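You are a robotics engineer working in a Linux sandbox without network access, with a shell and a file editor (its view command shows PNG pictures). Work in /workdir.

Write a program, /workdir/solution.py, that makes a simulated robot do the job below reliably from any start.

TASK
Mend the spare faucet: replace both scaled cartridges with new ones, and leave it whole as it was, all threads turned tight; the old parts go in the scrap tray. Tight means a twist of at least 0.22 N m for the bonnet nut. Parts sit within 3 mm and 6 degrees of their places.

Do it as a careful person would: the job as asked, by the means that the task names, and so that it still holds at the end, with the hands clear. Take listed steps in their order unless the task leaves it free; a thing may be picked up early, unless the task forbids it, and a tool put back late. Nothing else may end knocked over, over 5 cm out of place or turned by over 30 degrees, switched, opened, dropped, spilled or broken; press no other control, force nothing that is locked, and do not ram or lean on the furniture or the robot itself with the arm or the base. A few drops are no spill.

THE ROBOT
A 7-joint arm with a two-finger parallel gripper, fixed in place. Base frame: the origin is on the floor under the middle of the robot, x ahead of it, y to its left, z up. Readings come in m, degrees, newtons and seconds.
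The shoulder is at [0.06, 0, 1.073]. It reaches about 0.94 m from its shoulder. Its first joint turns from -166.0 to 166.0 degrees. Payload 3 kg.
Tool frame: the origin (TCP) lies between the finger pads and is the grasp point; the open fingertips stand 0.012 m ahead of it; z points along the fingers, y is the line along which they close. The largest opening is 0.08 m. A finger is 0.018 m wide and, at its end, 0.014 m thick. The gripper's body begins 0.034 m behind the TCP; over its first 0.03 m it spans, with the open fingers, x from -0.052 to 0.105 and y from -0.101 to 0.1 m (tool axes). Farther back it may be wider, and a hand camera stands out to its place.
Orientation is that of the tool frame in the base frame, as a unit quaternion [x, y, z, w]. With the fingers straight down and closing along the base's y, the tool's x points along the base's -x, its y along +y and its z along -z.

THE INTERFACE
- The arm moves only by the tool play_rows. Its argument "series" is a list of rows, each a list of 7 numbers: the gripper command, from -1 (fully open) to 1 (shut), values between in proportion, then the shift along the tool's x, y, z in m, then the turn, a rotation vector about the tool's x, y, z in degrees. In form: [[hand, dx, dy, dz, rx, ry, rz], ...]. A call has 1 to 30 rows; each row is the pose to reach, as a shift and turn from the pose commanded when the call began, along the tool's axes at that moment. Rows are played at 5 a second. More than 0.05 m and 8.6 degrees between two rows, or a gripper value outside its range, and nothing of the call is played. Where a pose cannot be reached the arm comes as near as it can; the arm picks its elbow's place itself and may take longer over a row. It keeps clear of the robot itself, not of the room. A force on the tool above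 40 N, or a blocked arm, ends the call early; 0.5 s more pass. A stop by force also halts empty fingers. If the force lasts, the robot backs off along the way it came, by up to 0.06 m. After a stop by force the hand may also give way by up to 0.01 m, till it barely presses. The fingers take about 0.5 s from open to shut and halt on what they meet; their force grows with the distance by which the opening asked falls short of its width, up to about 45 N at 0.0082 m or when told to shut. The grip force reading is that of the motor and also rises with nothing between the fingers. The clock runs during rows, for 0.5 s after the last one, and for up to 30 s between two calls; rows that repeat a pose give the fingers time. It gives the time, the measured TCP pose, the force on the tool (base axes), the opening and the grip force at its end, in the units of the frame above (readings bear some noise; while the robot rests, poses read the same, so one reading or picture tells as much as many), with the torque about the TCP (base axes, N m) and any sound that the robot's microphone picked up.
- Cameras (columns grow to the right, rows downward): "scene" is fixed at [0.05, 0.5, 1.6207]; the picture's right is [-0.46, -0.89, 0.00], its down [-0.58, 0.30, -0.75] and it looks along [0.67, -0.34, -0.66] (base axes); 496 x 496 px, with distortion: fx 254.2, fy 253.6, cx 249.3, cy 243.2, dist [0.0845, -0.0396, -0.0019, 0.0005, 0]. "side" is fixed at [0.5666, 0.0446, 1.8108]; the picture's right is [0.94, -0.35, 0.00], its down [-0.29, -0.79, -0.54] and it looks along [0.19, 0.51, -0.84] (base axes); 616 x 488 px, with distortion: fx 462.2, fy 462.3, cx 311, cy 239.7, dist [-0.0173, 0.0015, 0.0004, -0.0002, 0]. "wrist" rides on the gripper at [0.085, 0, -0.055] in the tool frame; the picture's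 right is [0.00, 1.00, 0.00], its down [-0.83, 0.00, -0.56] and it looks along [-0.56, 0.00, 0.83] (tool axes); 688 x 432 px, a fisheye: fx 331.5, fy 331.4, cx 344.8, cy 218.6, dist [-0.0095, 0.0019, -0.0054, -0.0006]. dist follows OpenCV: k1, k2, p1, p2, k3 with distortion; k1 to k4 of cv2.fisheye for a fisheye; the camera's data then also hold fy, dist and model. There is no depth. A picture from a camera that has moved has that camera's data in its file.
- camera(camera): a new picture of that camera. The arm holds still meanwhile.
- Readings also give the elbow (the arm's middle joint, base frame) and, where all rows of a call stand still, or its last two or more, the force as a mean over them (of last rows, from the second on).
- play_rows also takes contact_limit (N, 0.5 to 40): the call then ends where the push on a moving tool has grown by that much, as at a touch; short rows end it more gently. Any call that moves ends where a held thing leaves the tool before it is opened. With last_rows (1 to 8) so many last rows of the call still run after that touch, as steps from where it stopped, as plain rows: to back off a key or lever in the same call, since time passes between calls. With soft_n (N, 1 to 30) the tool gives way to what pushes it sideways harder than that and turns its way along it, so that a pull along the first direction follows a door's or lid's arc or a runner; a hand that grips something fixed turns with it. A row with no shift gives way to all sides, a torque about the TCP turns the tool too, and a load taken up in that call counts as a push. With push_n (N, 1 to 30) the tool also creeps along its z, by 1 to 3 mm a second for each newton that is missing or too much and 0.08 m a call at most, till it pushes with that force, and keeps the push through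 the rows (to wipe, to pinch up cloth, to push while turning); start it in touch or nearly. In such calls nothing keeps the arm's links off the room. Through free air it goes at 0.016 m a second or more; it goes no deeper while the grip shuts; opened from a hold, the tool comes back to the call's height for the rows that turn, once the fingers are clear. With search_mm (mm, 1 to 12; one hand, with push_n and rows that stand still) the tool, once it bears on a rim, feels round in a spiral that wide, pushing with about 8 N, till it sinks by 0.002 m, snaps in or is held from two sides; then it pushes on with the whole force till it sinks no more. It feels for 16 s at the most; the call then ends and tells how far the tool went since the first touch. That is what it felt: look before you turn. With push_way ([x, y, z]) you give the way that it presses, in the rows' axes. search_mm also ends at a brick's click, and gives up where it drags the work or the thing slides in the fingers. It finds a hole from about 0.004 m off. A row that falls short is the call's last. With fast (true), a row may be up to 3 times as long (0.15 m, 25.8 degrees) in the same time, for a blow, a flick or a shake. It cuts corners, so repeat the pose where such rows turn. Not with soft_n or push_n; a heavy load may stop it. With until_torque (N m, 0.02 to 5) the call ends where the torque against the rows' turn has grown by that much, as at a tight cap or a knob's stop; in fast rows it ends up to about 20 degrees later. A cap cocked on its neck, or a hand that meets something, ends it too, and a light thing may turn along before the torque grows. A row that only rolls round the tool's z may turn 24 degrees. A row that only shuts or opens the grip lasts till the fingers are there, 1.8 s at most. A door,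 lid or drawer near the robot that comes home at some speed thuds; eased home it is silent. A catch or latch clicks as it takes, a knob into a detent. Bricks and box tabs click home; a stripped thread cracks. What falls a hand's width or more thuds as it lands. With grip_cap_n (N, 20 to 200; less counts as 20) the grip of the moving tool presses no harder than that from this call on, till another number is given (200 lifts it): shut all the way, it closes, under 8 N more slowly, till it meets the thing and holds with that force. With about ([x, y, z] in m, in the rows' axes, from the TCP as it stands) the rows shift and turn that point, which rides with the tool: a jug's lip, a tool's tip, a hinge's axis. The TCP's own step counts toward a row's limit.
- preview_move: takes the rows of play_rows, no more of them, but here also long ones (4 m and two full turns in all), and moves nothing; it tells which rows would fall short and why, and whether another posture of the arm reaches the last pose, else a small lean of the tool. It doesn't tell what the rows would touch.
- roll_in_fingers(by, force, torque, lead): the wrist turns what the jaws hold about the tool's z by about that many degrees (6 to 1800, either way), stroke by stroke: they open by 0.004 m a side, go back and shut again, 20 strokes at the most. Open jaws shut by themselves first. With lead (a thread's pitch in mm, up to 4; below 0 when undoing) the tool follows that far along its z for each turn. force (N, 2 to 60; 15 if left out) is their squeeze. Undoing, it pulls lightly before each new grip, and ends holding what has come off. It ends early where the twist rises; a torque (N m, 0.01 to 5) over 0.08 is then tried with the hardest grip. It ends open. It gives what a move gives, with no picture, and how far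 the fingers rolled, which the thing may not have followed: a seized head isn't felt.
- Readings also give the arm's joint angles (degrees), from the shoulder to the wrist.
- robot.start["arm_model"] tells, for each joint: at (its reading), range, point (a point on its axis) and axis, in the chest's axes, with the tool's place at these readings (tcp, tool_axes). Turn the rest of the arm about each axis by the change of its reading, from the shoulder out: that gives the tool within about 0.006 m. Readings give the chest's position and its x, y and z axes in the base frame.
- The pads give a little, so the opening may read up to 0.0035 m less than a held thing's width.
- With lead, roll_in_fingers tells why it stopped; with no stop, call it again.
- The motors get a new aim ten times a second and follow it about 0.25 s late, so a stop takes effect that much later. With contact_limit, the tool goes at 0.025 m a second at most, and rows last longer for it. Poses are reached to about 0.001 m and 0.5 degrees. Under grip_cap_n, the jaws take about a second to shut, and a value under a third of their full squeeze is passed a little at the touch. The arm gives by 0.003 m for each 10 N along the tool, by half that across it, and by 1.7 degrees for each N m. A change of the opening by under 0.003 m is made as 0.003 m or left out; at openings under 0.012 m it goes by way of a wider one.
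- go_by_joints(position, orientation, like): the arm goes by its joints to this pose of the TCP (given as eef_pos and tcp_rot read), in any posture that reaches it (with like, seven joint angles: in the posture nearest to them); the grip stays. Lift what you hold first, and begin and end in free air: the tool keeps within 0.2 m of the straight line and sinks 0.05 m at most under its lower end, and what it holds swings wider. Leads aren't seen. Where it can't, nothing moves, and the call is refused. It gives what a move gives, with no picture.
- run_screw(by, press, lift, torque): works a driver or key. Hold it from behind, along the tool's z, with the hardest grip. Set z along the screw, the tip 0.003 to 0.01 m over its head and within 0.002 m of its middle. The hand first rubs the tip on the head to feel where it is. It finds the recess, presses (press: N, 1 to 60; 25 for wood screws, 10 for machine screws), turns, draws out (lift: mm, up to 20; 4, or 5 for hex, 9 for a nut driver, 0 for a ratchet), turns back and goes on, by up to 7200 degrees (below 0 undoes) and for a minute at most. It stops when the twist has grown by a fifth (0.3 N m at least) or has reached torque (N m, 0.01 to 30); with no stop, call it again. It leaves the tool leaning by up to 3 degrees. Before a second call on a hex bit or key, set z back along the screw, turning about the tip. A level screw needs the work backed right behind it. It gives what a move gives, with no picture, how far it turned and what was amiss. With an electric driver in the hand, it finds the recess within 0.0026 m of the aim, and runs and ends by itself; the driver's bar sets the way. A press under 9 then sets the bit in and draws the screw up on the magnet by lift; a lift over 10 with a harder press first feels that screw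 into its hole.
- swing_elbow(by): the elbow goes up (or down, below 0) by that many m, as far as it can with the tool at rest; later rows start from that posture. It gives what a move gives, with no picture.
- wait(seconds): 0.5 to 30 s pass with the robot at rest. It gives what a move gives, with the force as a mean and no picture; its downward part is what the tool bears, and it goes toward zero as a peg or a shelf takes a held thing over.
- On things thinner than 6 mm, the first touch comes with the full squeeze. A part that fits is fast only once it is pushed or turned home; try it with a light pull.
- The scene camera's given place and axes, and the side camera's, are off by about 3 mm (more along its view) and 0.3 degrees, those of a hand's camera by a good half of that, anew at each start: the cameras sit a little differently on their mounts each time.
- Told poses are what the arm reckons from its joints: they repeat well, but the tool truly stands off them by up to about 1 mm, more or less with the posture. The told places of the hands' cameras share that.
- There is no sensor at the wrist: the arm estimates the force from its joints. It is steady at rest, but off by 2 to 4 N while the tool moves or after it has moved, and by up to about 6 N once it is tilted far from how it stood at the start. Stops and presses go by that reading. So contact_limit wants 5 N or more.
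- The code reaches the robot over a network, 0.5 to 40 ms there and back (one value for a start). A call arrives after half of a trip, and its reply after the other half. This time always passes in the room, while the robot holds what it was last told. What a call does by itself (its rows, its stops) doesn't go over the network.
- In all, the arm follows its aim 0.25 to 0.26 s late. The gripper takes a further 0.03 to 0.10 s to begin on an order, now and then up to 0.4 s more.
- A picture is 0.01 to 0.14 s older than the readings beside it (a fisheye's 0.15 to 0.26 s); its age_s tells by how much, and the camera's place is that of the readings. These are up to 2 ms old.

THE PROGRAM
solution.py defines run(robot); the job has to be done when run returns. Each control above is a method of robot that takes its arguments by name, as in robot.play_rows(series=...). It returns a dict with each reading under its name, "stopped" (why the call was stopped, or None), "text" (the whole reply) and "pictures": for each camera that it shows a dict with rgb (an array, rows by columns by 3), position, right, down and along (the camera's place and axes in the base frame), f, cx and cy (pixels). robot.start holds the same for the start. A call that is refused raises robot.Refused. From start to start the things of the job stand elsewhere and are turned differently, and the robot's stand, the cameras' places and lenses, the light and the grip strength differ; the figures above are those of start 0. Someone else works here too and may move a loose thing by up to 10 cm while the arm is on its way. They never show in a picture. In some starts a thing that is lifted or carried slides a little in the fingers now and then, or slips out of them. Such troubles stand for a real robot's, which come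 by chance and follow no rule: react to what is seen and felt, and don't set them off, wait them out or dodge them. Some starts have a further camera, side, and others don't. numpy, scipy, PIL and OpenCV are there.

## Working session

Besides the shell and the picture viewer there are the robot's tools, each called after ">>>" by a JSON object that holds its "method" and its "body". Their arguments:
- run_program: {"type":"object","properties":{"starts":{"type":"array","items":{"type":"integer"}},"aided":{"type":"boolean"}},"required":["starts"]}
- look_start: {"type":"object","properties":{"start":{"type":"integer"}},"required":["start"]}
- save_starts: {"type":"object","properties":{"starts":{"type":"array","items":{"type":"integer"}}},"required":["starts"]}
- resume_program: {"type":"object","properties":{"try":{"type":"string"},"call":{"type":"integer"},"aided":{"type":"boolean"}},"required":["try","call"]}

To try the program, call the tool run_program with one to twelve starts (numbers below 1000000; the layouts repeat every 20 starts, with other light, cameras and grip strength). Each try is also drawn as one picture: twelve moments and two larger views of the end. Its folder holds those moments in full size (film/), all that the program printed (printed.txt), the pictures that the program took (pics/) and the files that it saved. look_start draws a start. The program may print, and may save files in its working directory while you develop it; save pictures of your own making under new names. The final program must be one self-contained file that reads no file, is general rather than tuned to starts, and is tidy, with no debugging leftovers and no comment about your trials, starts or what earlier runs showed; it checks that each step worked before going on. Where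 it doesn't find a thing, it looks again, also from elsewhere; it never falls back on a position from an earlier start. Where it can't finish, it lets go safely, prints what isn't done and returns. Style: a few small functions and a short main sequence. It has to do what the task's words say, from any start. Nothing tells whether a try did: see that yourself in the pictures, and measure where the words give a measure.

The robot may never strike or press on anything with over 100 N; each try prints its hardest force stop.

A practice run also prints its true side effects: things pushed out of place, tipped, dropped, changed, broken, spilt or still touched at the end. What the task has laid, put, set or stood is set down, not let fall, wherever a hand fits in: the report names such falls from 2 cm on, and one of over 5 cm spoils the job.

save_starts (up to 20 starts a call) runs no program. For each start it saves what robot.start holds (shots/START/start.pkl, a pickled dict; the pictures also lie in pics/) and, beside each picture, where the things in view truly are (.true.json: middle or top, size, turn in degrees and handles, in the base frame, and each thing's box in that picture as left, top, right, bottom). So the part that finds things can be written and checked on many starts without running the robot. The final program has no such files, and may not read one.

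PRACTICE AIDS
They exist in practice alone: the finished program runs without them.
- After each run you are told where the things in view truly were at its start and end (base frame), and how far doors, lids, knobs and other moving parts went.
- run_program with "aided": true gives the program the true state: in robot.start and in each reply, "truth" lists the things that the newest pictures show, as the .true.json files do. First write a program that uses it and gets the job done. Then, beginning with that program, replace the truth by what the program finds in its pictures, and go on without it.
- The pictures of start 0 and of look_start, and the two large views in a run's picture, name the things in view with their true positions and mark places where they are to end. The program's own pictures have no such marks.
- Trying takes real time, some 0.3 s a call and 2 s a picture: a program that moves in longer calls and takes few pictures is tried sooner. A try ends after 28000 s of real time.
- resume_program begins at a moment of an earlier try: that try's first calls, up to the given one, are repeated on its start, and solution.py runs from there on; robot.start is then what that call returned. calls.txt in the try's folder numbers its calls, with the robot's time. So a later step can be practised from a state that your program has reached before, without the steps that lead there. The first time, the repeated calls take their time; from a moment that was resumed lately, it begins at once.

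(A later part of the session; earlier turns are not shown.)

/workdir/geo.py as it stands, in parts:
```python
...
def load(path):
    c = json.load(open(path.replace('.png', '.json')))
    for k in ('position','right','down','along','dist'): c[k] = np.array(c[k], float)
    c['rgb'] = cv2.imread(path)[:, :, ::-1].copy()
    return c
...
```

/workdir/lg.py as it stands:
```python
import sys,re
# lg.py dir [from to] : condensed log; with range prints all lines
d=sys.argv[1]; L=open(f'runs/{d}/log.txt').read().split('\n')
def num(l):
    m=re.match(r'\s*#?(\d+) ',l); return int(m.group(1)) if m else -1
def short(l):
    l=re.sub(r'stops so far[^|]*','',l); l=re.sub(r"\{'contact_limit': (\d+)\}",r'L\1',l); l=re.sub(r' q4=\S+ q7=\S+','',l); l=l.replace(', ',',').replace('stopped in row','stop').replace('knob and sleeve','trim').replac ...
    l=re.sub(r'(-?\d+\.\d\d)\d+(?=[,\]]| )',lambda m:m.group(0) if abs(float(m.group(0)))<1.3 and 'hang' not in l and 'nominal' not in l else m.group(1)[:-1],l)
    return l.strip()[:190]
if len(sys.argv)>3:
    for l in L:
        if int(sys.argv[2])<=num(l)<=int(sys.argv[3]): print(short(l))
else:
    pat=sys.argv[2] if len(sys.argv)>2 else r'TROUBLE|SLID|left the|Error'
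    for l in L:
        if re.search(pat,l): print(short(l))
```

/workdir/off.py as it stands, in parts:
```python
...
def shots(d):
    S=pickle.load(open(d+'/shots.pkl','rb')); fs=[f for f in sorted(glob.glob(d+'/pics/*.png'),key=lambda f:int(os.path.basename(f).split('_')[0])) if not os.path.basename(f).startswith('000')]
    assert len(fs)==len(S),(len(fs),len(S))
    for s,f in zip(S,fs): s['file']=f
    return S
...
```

View /workdir/v/a.png

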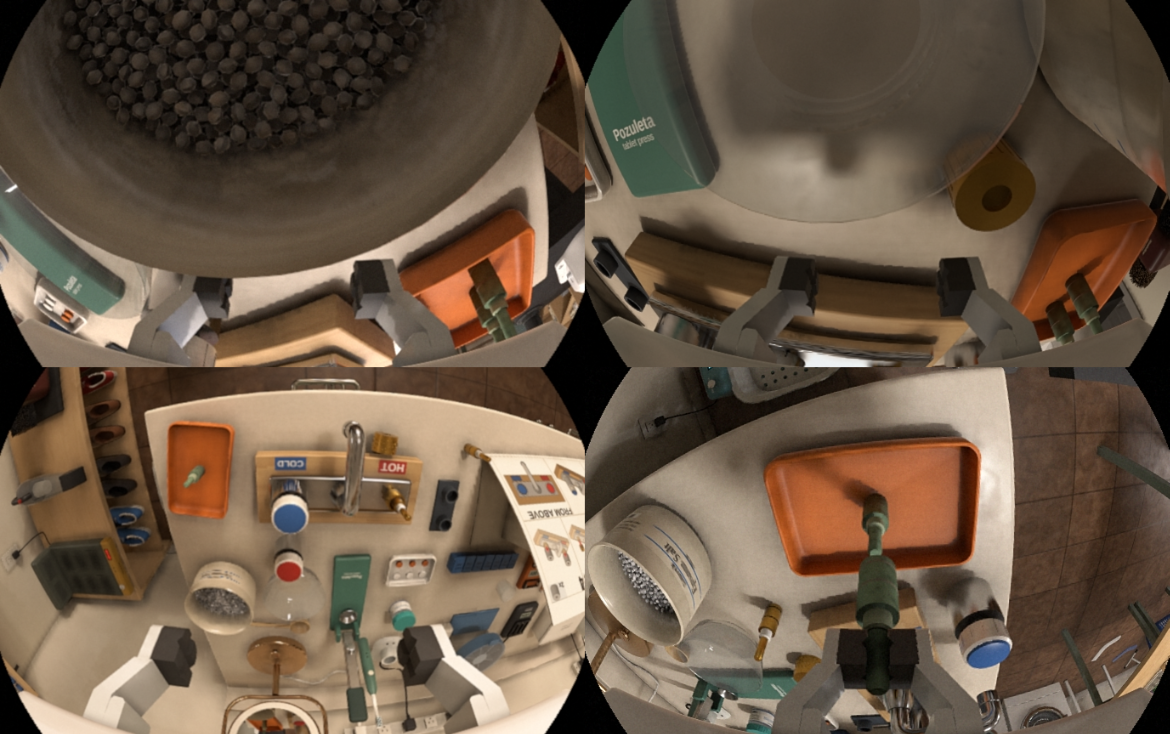

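```bash
cd /workdir && python3 lg.py 034_start207 334 358 | grep -v -E 'grasp new n|grip new' | cut -c1-125; for r in 200 211; do python3 lg.py 034_start$r 'cartridges|grip new|plan|spot' | tail -9 | cut -c1-90 | tr '\n' '|'; echo; done; python3 - <<'E'
import pickle,numpy as np
S=pickle.load(open(f'/workdir/runs/034_start207/shots.pkl','rb'))
print([(s['call'],[(t['centre'],t['tilt']) for t in s['truth'] if 'brass' in t['name'] and t['centre'][1]<.3]) for s in S if 330<s['call']<362])
E
```

```text
336 [643.3] lift new n=2 L35 p=[0.7049,0.1799,0.9301] yaw=15.1 lean=0.1 F=[-1.0,1.3,-1.0] Mz=-0.1 w=0.0081 gf=27.8
337 [644.4] lift new n=3  p=[0.705,0.18,0.95] yaw=15.2 lean=-0.3 F=[-0.9,1.5,-1.2] Mz=-0.16 w=0.0081 gf=27.7
#338 [644] nominal [-0.1,0.0,57.3] ERR [0.6,0.9,0.9] t0
#338 [644] hang new [0.9,0.5,-0.9,0.75] 0.5 0.4914
339 [647.3] offer new n=7  p=[0.5785,0.2267,1.017] yaw=15.6 lean=-0.1 F=[1.7,0.4,-0.7] Mz=-0.21 w=0.0081 gf=28.0
#340 [647] nominal [-0.1,0.0,57.3] ERR [0.8,0.9,0.9] t0
#340 [647] hang new [-0.8,0.3,2.4,2.75] 0.4 0.4211
#340 [647] see valve body [0.5797,0.228,0.9067] moved [0.5625,0.3125,0.0] match 0.5556
341 [648.9] offer new n=2 L12 p=[0.5795,0.2277,1.0048] yaw=15.6 lean=-0.1 F=[0.7,1.1,0.7] Mz=-0.18 w=0.0081 gf=28.4
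342 [651.2] offer new n=6 L8 p=[0.5801,0.2283,0.9822] yaw=15.6 lean=-0.2 F=[0.1,1.2,1.3] Mz=-0.06 w=0.0081 gf=27.7 stop 5: TO
343 [652.4] offer new n=5 L8 p=[0.5799,0.2285,0.9821] yaw=15.6 lean=-0.2 F=[0.0,1.0,0.8] Mz=-0.11 w=0.0081 gf=28.0 stop 3: TO
#343 [652] gap [0.4802,0.6048,18.0]
344 [657.4] push n=22 L22 p=[0.5817,0.2288,0.9686] yaw=15.5 lean=-0.3 F=[-1.1,0.1,2.5] Mz=-0.12 w=0.0081 gf=28.1 stop 22: TOU
345 [658.3] push n=1  p=[0.5804,0.2284,0.9686] yaw=15.5 lean=-0.3 F=[-0.2,0.3,1.4] Mz=0.03 w=0.0211 gf=0.0
346 [659.7] push n=4  p=[0.5802,0.2282,1.0037] yaw=15.5 lean=-0.3 F=[-0.2,0.5,-0.8] Mz=-0.11 w=0.0211 gf=0.1
347 [660.6] push n=1  p=[0.5801,0.2281,1.0037] yaw=15.5 lean=-0.3 F=[-0.2,0.7,-0.9] Mz=-0.12 w=0.0 gf=22.1
348 [661.5] push n=2 L12 p=[0.5795,0.2287,0.9984] yaw=15.5 lean=0.1 F=[0.2,0.2,1.6] Mz=-0.06 w=0.0 gf=21.8
349 [662.5] push n=2 L12 p=[0.5797,0.2274,0.9984] yaw=15.5 lean=0.1 F=[-0.2,0.5,1.0] Mz=-0.04 w=0.0 gf=22.3
350 [663.6] push n=3 L6 p=[0.5801,0.2275,0.9923] yaw=15.5 lean=0.1 F=[-0.7,0.0,3.0] Mz=-0.13 w=0.0 gf=21.8 stop 1: TOUCH
351 [667.5] push n=22 L30 p=[0.5817,0.2288,0.9912] yaw=15.6 lean=-0.6 F=[-0.2,-0.3,5.4] Mz=-0.13 w=0.0 gf=22.3 stop 17: TOUCH
352 [668.5] push n=2  p=[0.5778,0.2273,1.0034] yaw=15.5 lean=0.2 F=[2.0,-0.2,0.4] Mz=-0.24 w=0.0 gf=21.5
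#352 [668] top new 0.0045
353 [669.2] push n=1  p=[0.5779,0.2272,1.0034] yaw=15.5 lean=0.2 F=[1.9,-0.1,0.3] Mz=-0.24 w=0.0 gf=21.2
354 [670.1] push n=2 L12 p=[0.5797,0.2278,0.9988] yaw=15.5 lean=0.2 F=[1.8,0.7,1.6] Mz=0.07 w=0.0 gf=22.1
355 [671.4] push n=3 L6 p=[0.5799,0.2279,0.9912] yaw=15.6 lean=0.2 F=[0.4,0.8,3.3] Mz=-0.08 w=0.0 gf=22.0 stop 1: TOUCH
356 [675.3] push n=22 L33 p=[0.5801,0.2277,0.991] yaw=15.6 lean=-0.1 F=[-0.8,0.4,4.7] Mz=-0.01 w=0.0 gf=21.5 stop 17: TOUCH
357 [676.2] push n=2  p=[0.5795,0.2281,1.0027] yaw=15.5 lean=0.2 F=[1.2,0.4,-1.0] Mz=-0.08 w=0.0 gf=21.6
#357 [676] top new 0.0043
#357 [676] TROUBLE the new does not go home
#152 [299] grip new [43.1,0.0] 4|#268 [516] grip new [45.5,0.0] 0|#268 [516] spot cold trim [0.5325,0.355,0.907,58.5,-0.1878] room [4.0] spare 0.0212 apart |#316 [619] grip new [45.5,0.0] 0|#316 [619] spot bonnet nut [0.51,0.5725,0.8855,135.7,0.0314] room [3.0] spare 0.0222 apart|#337 [659] grip new [45.5,0.0] 0|#337 [659] spot scaled [0.66,0.22,0.9205,138.0,-0.3225] room [3.0] spare 0.014 apart 0.01|#344 [673] plan 0|#345 [674] grip new [45.5,0.0] 0|
#120 [241] spot scaled [0.5775,0.205,0.9214,30.1,0.0591] room [4.0] spare 0.021 apart 0.03|#127 [252] grip new [46.1,0.0] 0|#127 [252] grip new [53.9,-5.0] 4|#127 [252] grip new [53.9,-5.0] 4|#127 [252] grip new [53.9,-5.0] 4|#127 [252] grip new [46.1,0.0] 0|#127 [252] grip new [46.1,0.0] 0|#127 [252] plan 0|#128 [255] grip new [46.1,0.0] 0|
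[(332, [([0.705, 0.179, 0.894], 0)]), (338, [([0.705, 0.179, 0.926], 0)]), (340, [([0.578, 0.226, 0.993], 0)]), (358, [([0.581, 0.228, 0.944], 5)])]
```

```bash
cd /workdir; ls; wc -l src/*.py; ls runs* 2>/dev/null | tail -30
```

```text
__pycache__
col.py
e1.py
e10.py
e11.py
e12.py
e13.py
e14.py
e15.py
e2.py
e3.py
e4.py
e5.py
e6.py
e7.py
e8.py
e9.py
ed.py
geo.py
kb.py
lg.py
lib0.py
mk.sh
mock.py
moved.py
mx.sh
off.py
pics
prof.py
prof2.py
runs
shots
slides.py
solution.py
src
src_026
start0
t1.py
t10.py
t11.py
t12.py
t13.py
t14.py
t15.py
t16.py
t17.py
t18.py
t19.py
t2.py
t20.py
t3.py
t4.py
t5.py
t6.py
t7.py
t8.py
t9.py
tile.py
truth.py
v
zoom.py
   93 src/a_head.py
  196 src/b_vision.py
  140 src/c_arm.py
   40 src/d_stereo.py
   42 src/dbg.py
  132 src/e_chart.py
  235 src/f_bench.py
   63 src/g_survey.py
  248 src/h_fitter.py
   36 src/i_main.py
    7 src/x_exp.py
   14 src/x_survey.py
 1246 total
028_start14
028_start15
028_start16
028_start17
028_start19
029_start0
029_start1
029_start11
029_start12
029_start13
029_start2
030_start1
031_start100
031_start101
031_start102
031_start112
032_start112
033_start100
034_start200
034_start201
034_start203
034_start204
034_start205
034_start206
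034_start207
034_start208
034_start209
034_start210
034_start211
034_start212
```

```bash
cd /workdir; cat src/a_head.py src/b_vision.py
```

```text
"""Replace both cartridges of the spare faucet, one side after the other."""
from dataclasses import dataclass, replace
from functools import cached_property

import cv2
import numpy as np
from scipy.optimize import least_squares
from scipy.spatial import cKDTree
from scipy.spatial.transform import Rotation

UP = np.array([0.0, 0.0, 1.0])
MM = 0.001

# Colours as (log red/green, log blue/green) with the spread allowed on each.
RED, BLUE = (1.25, -0.28, 0.55, 0.3), (-0.45, 0.42, 0.35, 0.28)
BRASS, GREEN = (0.36, -1.0, 0.2, 0.5), (-0.1, -0.28, 0.14, 0.2)
ORANGE = (0.68, -0.95, 0.25, 0.5)


class Trouble(Exception):
    """A step did not work out."""


def unit(v):
    return v / (np.linalg.norm(v, axis=-1, keepdims=True) + 1e-12)


def square_to(v, axis):
    """The direction nearest to v that is square to an axis."""
    return unit(v - (v * axis).sum(-1, keepdims=True) * axis)


def grid(*axes):
    return np.stack(np.meshgrid(*axes, indexing="ij"), -1).reshape(-1, len(axes))


def span(half, step):
    n = int(np.ceil(half / step - 1e-6))
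    return np.arange(-n, n + 1) * step


# ---------------------------------------------------------------- the parts

@dataclass(frozen=True)
class Shape:
    """A turned part. Lengths are in mm, heights from its foot."""
    name: str
    drums: tuple        # (radius, low, high) of each cylinder
    holes: tuple        # (radius, height, facing up or down)
    tint: tuple
    tinted: tuple       # (radius, height) of rings that lie in the tinted stuff
    grip: float         # where the fingers take it
    width: float        # how wide it is there
    seat: float         # its foot above the counter when it is fitted

    @property
    def length(self):
        return max(high for _, _, high in self.drums) * MM

    @property
    def radius(self):
        return max(r for r, _, _ in self.drums) * MM

    @property
    def opening(self):
        return (self.width + 13) * MM

    @cached_property
    def edges(self):
        """Radius, height, angle, facing and kind (0 rim, 1 hole, 2 flank) of edge points."""
        def ring(r, z, face, kind):
            return [(r * MM, z * MM, a, face, kind) for a in np.linspace(-np.pi, np.pi, int(8 + 1.3 * r), False)]
        points = [p for r, z, face in self.holes for p in ring(r, z, face, 1)]
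        for r, low, high in self.drums:
            points += ring(r, low, -1, 0) + ring(r, high, 1, 0)
            points += [(r * MM, z * MM, side, 0, 2) for z in np.arange(low + 2, high, 4.0) for side in (-1, 1)]
        return np.array(points, np.float32).T


CARTRIDGE = ((9, 4, 36), (6, 36, 43.75), (4, 44, 68.5))
KNOB = Shape("knob", ((21.9, 10, 28), (19.3, 30.5, 31.8)), (), None, ((11, 32),), 19, 44, 91)
SLEEVE = Shape("sleeve", ((24, 0, 44),), ((6.6, 44, 1), (21, 0, -1)), None, (), 36, 48, 46)
NUT = Shape("bonnet nut", ((17.8, 0, 27),), ((6.6, 27, 1), (14, 0, -1)), BRASS, ((13, 26), (13, 12)), 26, 35, 58)
OLD = Shape("scaled cartridge", CARTRIDGE, (), GREEN, ((4, 10), (4, 24), (1, 56)), 57, 8, 46)
NEW = replace(OLD, name="new cartridge", tint=BRASS, drums=(*CARTRIDGE, (9, 20.6, 21.4), (7, 0, 0.2)))
BOSS = Shape("valve body", ((13.55, 13, 24.25),), ((10.5, 24, 1),), BRASS, ((12, 24),), 0, 0, 46)
KNOBS = replace(KNOB, name="cold knob", tint=BLUE), replace(KNOB, name="hot knob", tint=RED)
TRIM = Shape("trim", ((23.75, 1.5, 46.5), (22, 54.75, 74.5), (19.5, 76.2, 76.8)), ((21, 0, -1),), None, ((11, 77),), 47.5, 48, 46)
TRIMS = replace(TRIM, name="cold knob and sleeve", tint=BLUE), replace(TRIM, name="hot knob and sleeve", tint=RED)
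KNOB_SPACING = 0.150
KNOB_HEIGHT = 0.034
HOLDER_FLOOR = 0.006
PITCH = 0.002 / 360     # of the nut's thread, for each degree


# ------------------------------------------------------------------- seeing

class View:
    """A picture with its lens, corrected by the camera's mounting error."""

    def __init__(self, picture, mount=np.zeros(6)):
        self.picture = picture
        self.rgb = np.asarray(picture["rgb"], np.float32)
        self.fisheye = picture.get("model") == "fisheye"
        self.dist = np.array(picture.get("dist", np.zeros(5)), float)
        self.focal = np.array([picture["f"], picture.get("fy", picture["f"])])
        self.centre = np.array([picture["cx"], picture["cy"]])
        self.remount(mount)

    def remount(self, mount):
        axes = np.array([self.picture[k] for k in ("right", "down", "along")], float)
        self.eye = self.picture["position"] + mount[:3] @ axes
        self.axes = Rotation.from_rotvec(mount[3:]).as_matrix() @ axes

    def project(self, points):
        q = (points - self.eye.astype(points.dtype)) @ self.axes.T.astype(points.dtype)
        x, y, z, k = q[..., 0], q[..., 1], q[..., 2], self.dist.tolist()
        r = np.hypot(x, y) + 1e-9
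        t = np.minimum(np.arctan2(r, z), 1.5 if self.fisheye else 1.0)
        t = t if self.fisheye else np.tan(t)
        t2 = t * t
        bend = k[0] + t2 * (k[1] + t2 * (k[2] + t2 * k[3] if self.fisheye else k[4]))
        s = t * (1 + t2 * bend) / r
        return np.stack([x * s, y * s], -1) * self.focal.astype(s.dtype) + self.centre.astype(s.dtype)

    def rays(self, pixels):
        lens = np.array([[self.focal[0], 0, self.centre[0]], [0, self.focal[1], self.centre[1]], [0, 0, 1]])
        undo = cv2.fisheye.undistortPoints if self.fisheye else cv2.undistortPoints
        flat = undo(np.array(pixels, float).reshape(-1, 1, 2), lens, self.dist)[:, 0]
        return np.c_[flat, np.ones(len(flat))] @ self.axes

    def read(self, image, pixels):
        return cv2.remap(image, pixels.astype(np.float32), None, cv2.INTER_LINEAR)

    @cached_property
    def chroma(self):
        logs = np.log(cv2.GaussianBlur(self.rgb, (0, 0), 0.8) + 2)
        return np.dstack([logs[..., 0] - logs[..., 1], logs[..., 2] - logs[..., 1]])

    @cached_property
    def sharp(self):
        """Edges as doubled directions, about 1 long on any clear edge."""
        image = cv2.GaussianBlur(np.sqrt(self.rgb / 255 + 0.02), (0, 0), 0.9)
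        gx, gy = cv2.Sobel(image, -1, 1, 0) / 8, cv2.Sobel(image, -1, 0, 1) / 8
        xx, yy, xy = (gx * gx).sum(2), (gy * gy).sum(2), (gx * gy).sum(2)
        scale = 2 * cv2.GaussianBlur(xx + yy, (0, 0), 3) + 0.012 ** 2
        return np.dstack([xx - yy, 2 * xy]) / scale[..., None]

    @cached_property
    def soft(self):
        return 2 * cv2.GaussianBlur(self.sharp, (0, 0), 2.0)


def has_tint(chroma, tint):
    return np.hypot(*np.moveaxis((chroma - tint[:2]) / tint[2:], -1, 0)) < 1


def facing(view, feet, axes):
    """For each pose: two cross axes, the first toward the camera, and the camera's place in them."""
    to_eye = view.eye.astype(feet.dtype) - feet
    above = (to_eye * axes).sum(-1, keepdims=True)
    out = to_eye - above * axes
    return unit(out), np.cross(axes, unit(out)), np.linalg.norm(out, axis=-1, keepdims=True), above


def outline(shape, view, feet, axes):
    """Pixels, directions and visibility of a shape's edge points at many poses."""
    r, z, angle, face, kind = shape.edges
    near, side, away, above = facing(view, feet, axes)
    angle = np.where(kind == 2, angle * np.arccos(np.minimum(r / away, 1)), angle)
    cos, sin = np.cos(angle)[..., None], np.sin(angle)[..., None]
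    near, side, axes = near[:, None], side[:, None], axes[:, None]
    points = feet[:, None] + z[:, None] * axes + r[:, None] * (cos * near + sin * side)
    along = np.where((kind == 2)[:, None], axes, cos * side - sin * near)
    pixels = view.project(points)
    seen = (face * (above - z) > 0) | ((kind != 1) & (away * cos[..., 0] > 0.99 * r))
    return pixels, unit(view.project(points + 0.0005 * along) - pixels), seen


def agreement(view, pixels, way, soft=False):
    """About 1 where the picture has an edge that runs the given way, else 0 or less."""
    edge = view.read(view.soft if soft else view.sharp, pixels)
    return edge[..., 0] * (way[..., 1] ** 2 - way[..., 0] ** 2) - 2 * edge[..., 1] * way[..., 0] * way[..., 1]


def edge_match(shape, view, feet, axes, soft=False):
    """How well the picture's edges follow the shape at each pose: about 0 for none, 1 for all."""
    pixels, way, seen = outline(shape, view, feet, axes)
    return (agreement(view, pixels, way, soft) * seen).sum(1) / seen.sum(1)


def tint_match(shape, view, feet, axes):
    """The share of the shape that shows its colour, at each pose."""
    near, side, _, _ = facing(view, feet, axes)
    points = [feet + MM * (z * axes + r * (np.cos(a) * near + np.sin(a) * side))
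              for r, z in shape.tinted for a in np.arange(8) * np.pi / 4]
    return has_tint(view.read(view.chroma, view.project(np.stack(points, 1))), shape.tint).mean(1)


def blobs(view, tint):
    """Rays through the patches of one colour."""
    mask = has_tint(view.chroma, tint) & (view.rgb.max(2) > 35)
    _, _, stats, middles = cv2.connectedComponentsWithStats(mask.astype(np.uint8))
    middles = middles[1:][stats[1:, cv2.CC_STAT_AREA] > 12]
    return view.rays(middles) if len(middles) else []


def find_knobs(views):
    """The feet of the cold and the hot knob: a blue and a red cap, level and rightly spaced."""
    pairs = []
    for view in views:
        for blue in blobs(view, BLUE):
            for red in blobs(view, RED):
                rays = np.array([blue / -blue[2], red / -red[2]])
                feet = view.eye + rays * KNOB_SPACING / np.linalg.norm(rays[0] - rays[1]) - KNOB.length * UP
                if max(blue[2], red[2]) < 0 and all(slack(np.r_[foot, 0, 0]) > -0.1 and foot[2] > 0.7 for foot in feet):
                    pairs.append(feet)
    if not pairs:
        return None, 0
    shifts = grid(span(0.009, 0.003), span(0.009, 0.003), [0.0])
    scores = np.zeros((len(views), 2, len(pairs)))
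    for v, view in enumerate(views):
        for k, knob in enumerate(KNOBS):
            feet = (np.array(pairs)[:, k, None] + shifts).reshape(-1, 3)
            axes = np.tile(UP, (len(feet), 1))
            match = tint_match(knob, view, feet, axes) * edge_match(knob, view, feet, axes, soft=True)
            scores[v, k] = match.reshape(len(pairs), -1).max(1)
    total = scores.sum(0).min(0)
    return pairs[total.argmax()], total.max()


def climb(score, start, steps, rounds=40):
    """The nearby maximum of a score that takes many points at once."""
    moves = grid(*[[0, -1, 1]] * len(steps)) * steps
    best = np.array(start, float)
    for scale in (1, 0.5, 0.25, 0.125):
        for _ in range(rounds):
            scores = score(best + moves * scale)
            best = best + moves[scores.argmax()] * scale
            if scores.argmax() == 0:
                break
    return best, scores.max()


def standing(shape, view, foot, reach):
    """The foot of a shape that stands upright near a place, and how well it matches."""
    def score(feet, soft=False):
        feet = np.c_[feet, np.full(len(feet), foot[2])]
        return edge_match(shape, view, feet, np.tile(UP, (len(feet), 1)), soft)
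    places = foot[:2] + grid(span(reach, 0.001), span(reach, 0.001))
    place, match = climb(score, places[score(places).argmax()], [0.0005, 0.0005])
    return np.r_[place, foot[2]], match


def calibrate(views, feet, rise=None):
    """The wrist camera's mounting error and both knobs' feet, from how the knobs look in many views."""
    sights = []
    for view in views:
        for k, foot in enumerate(feet):
            seen, match = standing(KNOBS[k], view, foot, 0.012)
            if match > 0.3 and tint_match(KNOBS[k], view, seen[None], UP[None])[0] > 0.6:
                sights.append((view, k, view.project(seen + 0.031 * UP)))
    if len(sights) < 8:
        raise Trouble("the knobs do not show in enough pictures")

    def errors(x):
        for view in views:
            view.remount(x[:6])
        caps = np.c_[x[6:10].reshape(2, 2), [x[10] + 0.031] * 2]
        known = 0 if rise is None else (x[10] - rise) / 0.0001
        return np.r_[np.concatenate([view.project(caps[k]) - pixel for view, k, pixel in sights]) / 0.5,
                     x[:3] / 0.003, x[3:6] / 0.003, known]
    x = least_squares(errors, np.r_[np.zeros(6), feet[:, :2].ravel(), feet[0, 2]], loss="soft_l1", x_scale=0.001).x
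    errors(x)
    return x[:6], np.c_[x[6:10].reshape(2, 2), [x[10]] * 2]


def hanging(shape, view, at, axes, lean):
    """How far a held part has slid down and swung in the fingers; both 0 unless the picture clearly shows it."""
    def score(guesses):
        tilt = np.radians(lean + guesses[:, 3])
        ways = np.c_[np.sin(tilt), 0 * tilt, -np.cos(tilt)]
        feet = guesses[:, :3] * [1, 1, 0] - ways * (shape.grip * MM + guesses[:, 2:3])
        return edge_match(shape, view, at + feet @ axes.T, ways @ axes.T)
    unmoved = score(grid(span(0.002, 0.001), span(0.0005, 0.0005), span(0.003, 0.001), span(3, 1.5))).max()
    guesses = grid(span(0.002, 0.001), [0.0], np.arange(-0.004, 0.022, 0.001), span(21, 3))
    best, match = climb(score, guesses[score(guesses).argmax()], [0.0005, 0.0005, 0.0005, 1])
    say('hang', shape.name, best * [1000, 1000, 1000, 1], match, unmoved)
    return best[2:] * (match > unmoved + 0.14)
```

```bash
cd /workdir; cat src/c_arm.py src/d_stereo.py src/e_chart.py
```

```text
# ------------------------------------------------------------------ the arm

SHOULDER = np.array([0.06, 0.0, 1.073])
UPPER_ARM, FOREARM = 0.3266, 0.3928
FINGERTIP = 0.012
GIVE = 0.0004       # of the arm, for each newton
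RISE = np.array([0.0, 0.0, 1.0, 0.0, 0.0])


def hand_axes(yaw, lean=0.0):
    """The tool's axes as columns. A positive lean raises the camera's side."""
    yaw, lean = np.broadcast_arrays(np.radians(yaw), np.radians(lean))
    ahead = np.stack([np.cos(yaw), np.sin(yaw), 0 * yaw], -1)
    cos, sin = np.cos(lean)[..., None], np.sin(lean)[..., None]
    return np.stack([sin * UP - cos * ahead, np.cross(UP, ahead), -cos * UP - sin * ahead], -1)


def bearing(at):
    return np.degrees(np.arctan2(at[..., 1], at[..., 0] - SHOULDER[0]))


def wrist(pose):
    """The wrist's place and the forearm's direction from it, with the elbow up."""
    fingers = hand_axes(pose[..., 3], pose[..., 4])[..., 2]
    joint = flange = pose[..., :3] - 0.207 * fingers
    for _ in range(3):
        far = np.linalg.norm(SHOULDER - joint, axis=-1, keepdims=True)
        back = (SHOULDER - joint) / far
        rise = 0.21 + np.arccos(np.clip((far ** 2 + FOREARM ** 2 - UPPER_ARM ** 2) / (2 * FOREARM * far), -1, 1))
        back = np.cos(rise) * back + np.sin(rise) * square_to(UP, back)
        joint = flange + 0.088 * square_to(back, fingers)
    return joint, back


def slack(pose):
    """How much farther the arm could stretch at this pose."""
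    return UPPER_ARM + FOREARM - 0.004 - np.linalg.norm(wrist(pose)[0] - SHOULDER, axis=-1)


def supple(pose):
    """Whether the wrist's joints allow this pose."""
    forearm = (hand_axes(pose[..., 3], pose[..., 4]) * wrist(pose)[1][..., None]).sum(-2)
    twist = (np.degrees(np.arctan2(forearm[..., 1], forearm[..., 0])) + 135) % 360 - 135
    return (np.abs(twist - 45) < 143) & (np.abs(pose[..., 3] - bearing(pose) - twist) < 85) & (forearm[..., 2] > -0.94)


def reachable(pose):
    return (slack(pose) > 0) & supple(pose)


def within_reach(pose):
    """The pose (x, y, z, yaw, lean), drawn in toward the shoulder as far as the arm needs."""
    pose = np.array(pose, float)
    while slack(pose) < 0:
        pose[:3] += 0.001 * square_to(SHOULDER - pose[:3], UP)
    return pose


class Arm:
    """Moves of the hand to poses (x, y, z, yaw, lean), reckoned from its measured pose."""

    def __init__(self, robot):
        self.robot = robot
        self.opening = 0.08
        self.mount = np.zeros(6)
        self.note(robot.start)

    def note(self, reply):
        self.reply = reply
        self.at = np.array(reply["eef_pos"], float)
        self.axes = Rotation.from_quat(reply["tcp_rot"]).as_matrix()
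        self.width = reply["grip_width"]
        self.lean = np.degrees(np.arctan2(self.axes[2, 0], -self.axes[2, 2]))
        lowest = bearing(self.at) - reply["joint angles"][6] - 180
        self.yaw = lowest + (np.degrees(np.arctan2(-self.axes[0, 1], self.axes[1, 1])) - lowest) % 360
        self.pose = np.r_[self.at, self.yaw, self.lean]

    def play(self, rows, **options):
        """Play rows of an opening, a shift and a turn; tells whether the call was stopped."""
        series = [[float(np.clip(1 - row[0] / 0.04, -1, 1)), *map(float, row[1:])] for row in rows]
        self.opening = rows[-1][0]
        self.note(self.robot.play_rows(series=series, **options))
        if "left the tool" in self.reply["text"]:
            raise Trouble("the part slipped out of the fingers")
        return bool(self.reply["stopped"])

    def row(self, pose):
        turn = Rotation.from_matrix(self.axes.T @ hand_axes(*pose[3:]))
        return np.r_[self.opening, (pose[:3] - self.at) @ self.axes, turn.as_rotvec(degrees=True)]

    def go(self, *path, step=0.03, **options):
        """Follow straight lines through poses; tells whether a touch ended the move."""
        poses = []
        for start, end in zip((self.pose, *path), path):
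            count = max(np.linalg.norm((end - start)[:3]) / step, np.linalg.norm((end - start)[3:]) / 7.5)
            if count > 0.02 or end is path[-1]:
                poses += [*map(within_reach, np.linspace(start, end, int(count) + 2)[1:])]
                poses += [poses[-1]] * (1 if end is path[-1] else 2)
        return any(self.play([*map(self.row, poses[i:i + 22])], **options) for i in range(0, len(poses), 22))

    def move(self, *path, **options):
        """A move through free air, which has to arrive."""
        for rest in (path, path[-1:]):
            if self.go(*rest, **options):
                break
            if np.linalg.norm(self.at - within_reach(path[-1])[:3]) < 0.004:
                return
        raise Trouble("the hand was held up on its way")

    def settle(self, pose):
        """Go to a pose close by, exactly."""
        for _ in range(2):
            if (np.abs(self.pose - within_reach(pose)) > [0.0004, 0.0004, 0.003, 2, 0.8]).any():
                self.move(pose, contact_limit=12)

    def press(self, depth, force):
        """Go straight down by a depth, or until the hand bears with a force."""
        self.go(self.pose - (depth + force * GIVE) * RISE, step=0.0012, contact_limit=force)

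    def grip(self, opening):
        self.play([[opening, 0, 0, 0, 0, 0, 0]])

    def roll(self, angle, sink=0.0, step=22, **options):
        """Turn about the fingers' axis, clockwise from above, going down meanwhile."""
        return self.play([[self.opening, 0, 0, share * sink, 0, 0, share * angle] for share in shares(angle, step)], **options)

    def regrip(self, opening, angle):
        """Let go, turn about the fingers' axis, and shut again."""
        turn = [[opening, 0, 0, 0, 0, 0, share * angle] for share in (0, *shares(angle, 22), 1)]
        self.play([*turn, [0, *turn[-1][1:]]])

    def look(self, camera="wrist"):
        picture = self.robot.camera(camera=camera)["pictures"][camera]
        return View(picture, self.mount) if camera == "wrist" else View(picture)


def shares(angle, step):
    return [*np.linspace(0, 1, int(abs(angle) / step) + 2)[1:], 1]


def past_the_hand(view, points):
    """Whether the wrist camera sees these points, clear of the open fingers and the picture's border."""
    x, y, z = np.moveaxis((points - view.eye) @ view.axes.T, -1, 0)
    between = (np.abs(x) < 0.2 * z) & (y < 0.5 * z) | (np.abs(x) > 1.1 * z) & (y < 0.45 * z)
    return ((y < 0.25 * z) | between) & (y > -0.72 * z) & (np.hypot(x, y) < 1.55 * z)


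def texture_from_above(view, slopes):
    """The picture's fine texture as a camera looking straight down would see it, and where it is valid."""
    points = view.eye + np.dstack([slopes, -np.ones(slopes.shape[:2])])
    grey = np.log(view.read(view.rgb.mean(2), view.project(points)) + 8)
    fine = cv2.GaussianBlur(grey, (0, 0), 0.8) - cv2.GaussianBlur(grey, (0, 0), 2.5)
    valid = cv2.erode(past_the_hand(view, points).astype(np.float32), np.ones((7, 7)))
    return np.dstack([valid * fine / np.sqrt(cv2.GaussianBlur(fine ** 2, (0, 0), 2.5) + 0.008 ** 2), valid])


def surface_points(views, focal=160):
    """Points on the things in view, by stereo between pictures taken side by side at one height."""
    us, vs = np.arange(-0.4, 1.8, 1 / focal), span(1.6, 1 / focal)
    slopes = grid(us, vs).reshape(len(us), len(vs), 2)
    textures = [texture_from_above(view, slopes) for view in views]
    clouds = []
    for view, texture in zip(views, textures):
        others = np.argsort([np.linalg.norm(other.eye - view.eye) for other in views])[1:5]
        best, depth = np.zeros((2, len(us), len(vs)), np.float32)
        for nearness in np.arange(0.7, 9, 0.05):
            total = 0
            for k in others:
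                shift = (views[k].eye - view.eye) * nearness * focal
                total = total + cv2.warpAffine(textures[k], np.array([[1, 0, shift[1]], [0, 1, shift[0]]]), best.shape[::-1])
            alike = cv2.GaussianBlur(texture[..., 0] * total[..., 0] / np.maximum(total[..., 1], 1.9), (0, 0), 2.5)
            depth[alike > best] = 1 / nearness
            best = np.maximum(best, alike)
        sure = (best > 0.4) & (np.abs(texture[..., 0]) > 0.4)
        clouds.append(view.eye + np.c_[slopes[sure], -np.ones(sure.sum())] * depth[sure][:, None])
    points = np.vstack(clouds)
    votes = sum(cKDTree(cloud).query(points, distance_upper_bound=0.004)[0] < 1 for cloud in clouds)
    return points[votes >= 3]


# ------------------------------------------------- the counter, seen from above

CELL = 0.0025
XS, YS = np.arange(0, 1.15, CELL), np.arange(-1.1, 1.1, CELL)
PLACES = grid(XS, YS).reshape(len(XS), len(YS), 2).astype(np.float32)


def cells(points):
    return (np.clip(np.rint(points[..., 0] / CELL), 0, len(XS) - 1).astype(int),
            np.clip(np.rint((points[..., 1] - YS[0]) / CELL), 0, len(YS) - 1).astype(int))


def disc(radius):
    steps = span(radius, CELL)
    return (np.hypot(steps, steps[:, None]) <= radius + CELL / 2).astype(np.uint8)


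def depth_inside(mask):
    return cv2.distanceTransform(mask.astype(np.uint8), cv2.DIST_L2, 5) * CELL


def relief(bars):
    """A height chart of bars with round ends, each given as its two ends, its radius and its top."""
    chart = np.zeros(PLACES.shape[:2], np.float32)
    for start, end, radius, top in sorted(bars, key=lambda bar: bar[3]):
        start, end = [tuple(map(int, cells(p)[::-1])) for p in (start, end)]
        cv2.line(chart, start, end, float(top), int(round(2 * radius / CELL)))
    return chart


def level_view(view, height):
    """The picture laid on the chart at one height, as grey and chroma; nan where it shows nothing."""
    points = np.dstack([PLACES, np.full(PLACES.shape[:2], height, np.float32)])
    layers = view.read(np.dstack([np.log(view.rgb.mean(2) + 2), view.chroma]), view.project(points))
    return np.where(past_the_hand(view, points)[..., None], layers, np.nan)


def clutter_chart(points, floor):
    """The heights of what stands on the counter, without specks and thin streaks."""
    chart = np.zeros(PLACES.shape[:2], np.float32)
    np.maximum.at(chart, cells(points), points[:, 2] - floor)
    chart = cv2.morphologyEx(cv2.medianBlur(chart, 5), cv2.MORPH_OPEN, disc(0.005))
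    for height, least in ((0.14, 100), (0.05, 45)):
        _, labels, stats, _ = cv2.connectedComponentsWithStats((chart > height).astype(np.uint8))
        chart = np.where((stats[:, cv2.CC_STAT_AREA] < least)[labels], np.minimum(chart, height / 2), chart)
    return chart * (chart > 0.006)


class Panel:
    """The instruction board: a thin sheet that leans back over a narrower stand."""
    LENGTH, DEPTH, INSET = 0.315, 0.175, 0.045

    def __init__(self, points, views, beside, floor):
        """Fit a plane to the points, and its near edge to the pictures."""
        corners = np.random.default_rng(0).choice(points, (200, 3))
        normals = unit(np.cross(corners[:, 1] - corners[:, 0], corners[:, 2] - corners[:, 0]))
        flat = (np.abs(points @ normals.T - (corners[:, 0] * normals).sum(1)) < 0.004) & normals.any(1)
        points = points[flat[:, flat.sum(0).argmax()]]
        middle = points.mean(0)
        normal = np.linalg.svd(points - middle, full_matrices=False)[2][2]
        normal, across = normal * np.sign(normal[2]), unit(np.cross(UP, normal))
        across, up = across * np.sign(across @ (middle - beside)), square_to(UP, normal)
        corner = middle + across * np.percentile((points - middle) @ across, 1) - up * (middle[2] - floor) / up[2]

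        def edges(shifts):
            low, high = corner + shifts[:, :2] @ [across, normal], corner + shifts[:, 2:] @ [across, normal] + 0.22 * up
            return np.linspace(low, high, 40, axis=1)

        def score(shifts):
            lines = [view.project(edges(shifts)) for view in views]
            return sum(agreement(view, line, unit(np.gradient(line, axis=1))).mean(1) for view, line in zip(views, lines))
        shifts = np.tile(grid(span(0.016, 0.001), span(0.008, 0.001)), 2)
        edge = edges(climb(score, shifts[score(shifts).argmax()], [0.001] * 4)[0][None])[0]
        self.corner, self.across, self.up = edge[0], across, square_to(edge[-1] - edge[0], across)
        self.normal = square_to(UP, self.up)

    def local(self, points):
        """How far points lie in from the edge, up along the sheet, in front of it and behind its foot."""
        axes = np.array([self.across, self.up, self.normal, square_to(self.up, UP)])
        return np.moveaxis((points - self.corner) @ axes.T, -1, 0)

    def distance(self, points):
        inside, up, front, behind = self.local(points)
        sheet = np.sqrt(np.minimum(inside, 0) ** 2 + np.maximum(up - self.LENGTH, 0) ** 2 + front ** 2)
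        return np.minimum(sheet, np.maximum.reduce([self.INSET - inside, front, behind - self.DEPTH, up - self.LENGTH]))

    def sidestep(self, points):
        """The shift away from the edge after which each set of points can rise straight up."""
        inside, up, front, behind = self.local(points)
        under = (front < 0.012) & (up < self.LENGTH + 0.012) & (behind < self.DEPTH + 0.012)
        return -np.where(under, inside + 0.012, 0).clip(0).max(-1)[..., None] * self.across


def bare_chart(views, floor, sample):
    """Where several pictures show the same plain surface as most of the sample cells."""
    votes = 0
    for view in views:
        layers = level_view(view, floor)
        known = sample & np.isfinite(layers[..., 0])
        if known.sum() > 500:
            grey, red, blue = np.moveaxis(layers - np.median(layers[known], 0), -1, 0)
            slope = np.hypot(*np.gradient(cv2.GaussianBlur(grey, (3, 3), 0)))
            votes = votes + ((np.hypot(red, blue) < 0.11) & (np.abs(grey + 0.1) < 0.5) & (slope < 0.035))
    return votes >= 3


def standing_in_all(shape, views, places, height):
    """The best matches of an upright shape among many places, as (score, foot), by all the views."""
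    def score(feet, soft=False):
        axes = np.tile(UP, (len(feet), 1))
        return np.sort([edge_match(shape, view, feet, axes, soft) for view in views], 0)[len(views) // 2:].mean(0)
    feet = np.c_[places, np.full(len(places), height)]
    tint = np.mean([tint_match(shape, view, feet, np.tile(UP, (len(feet), 1))) for view in views], 0)
    feet, found = feet[tint > 0.3], []
    scores = score(feet, soft=True) * tint[tint > 0.3] if len(feet) else []
    while len(feet) and len(found) < 5:
        foot, match = climb(score, feet[scores.argmax()], [0.002, 0.002, 0.003])
        found.append((match, foot))
        apart = np.linalg.norm((feet - feet[scores.argmax()])[:, :2], axis=1) > 0.025
        feet, scores = feet[apart], scores[apart]
    return sorted(found, key=lambda item: -item[0])


def tray_chart(views, floor):
    """The cells of the largest orange patch."""
    seen = sum(has_tint(level_view(view, floor + 0.012)[..., 1:], ORANGE).astype(int) for view in views)
    mask = cv2.morphologyEx((seen >= len(views) / 2).astype(np.uint8), cv2.MORPH_OPEN, disc(0.008))
    _, labels, stats, _ = cv2.connectedComponentsWithStats(mask)
    areas = stats[1:, cv2.CC_STAT_AREA] * CELL ** 2
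    return labels == 1 + areas.argmax() if len(areas) and areas.max() > 0.004 else None
```

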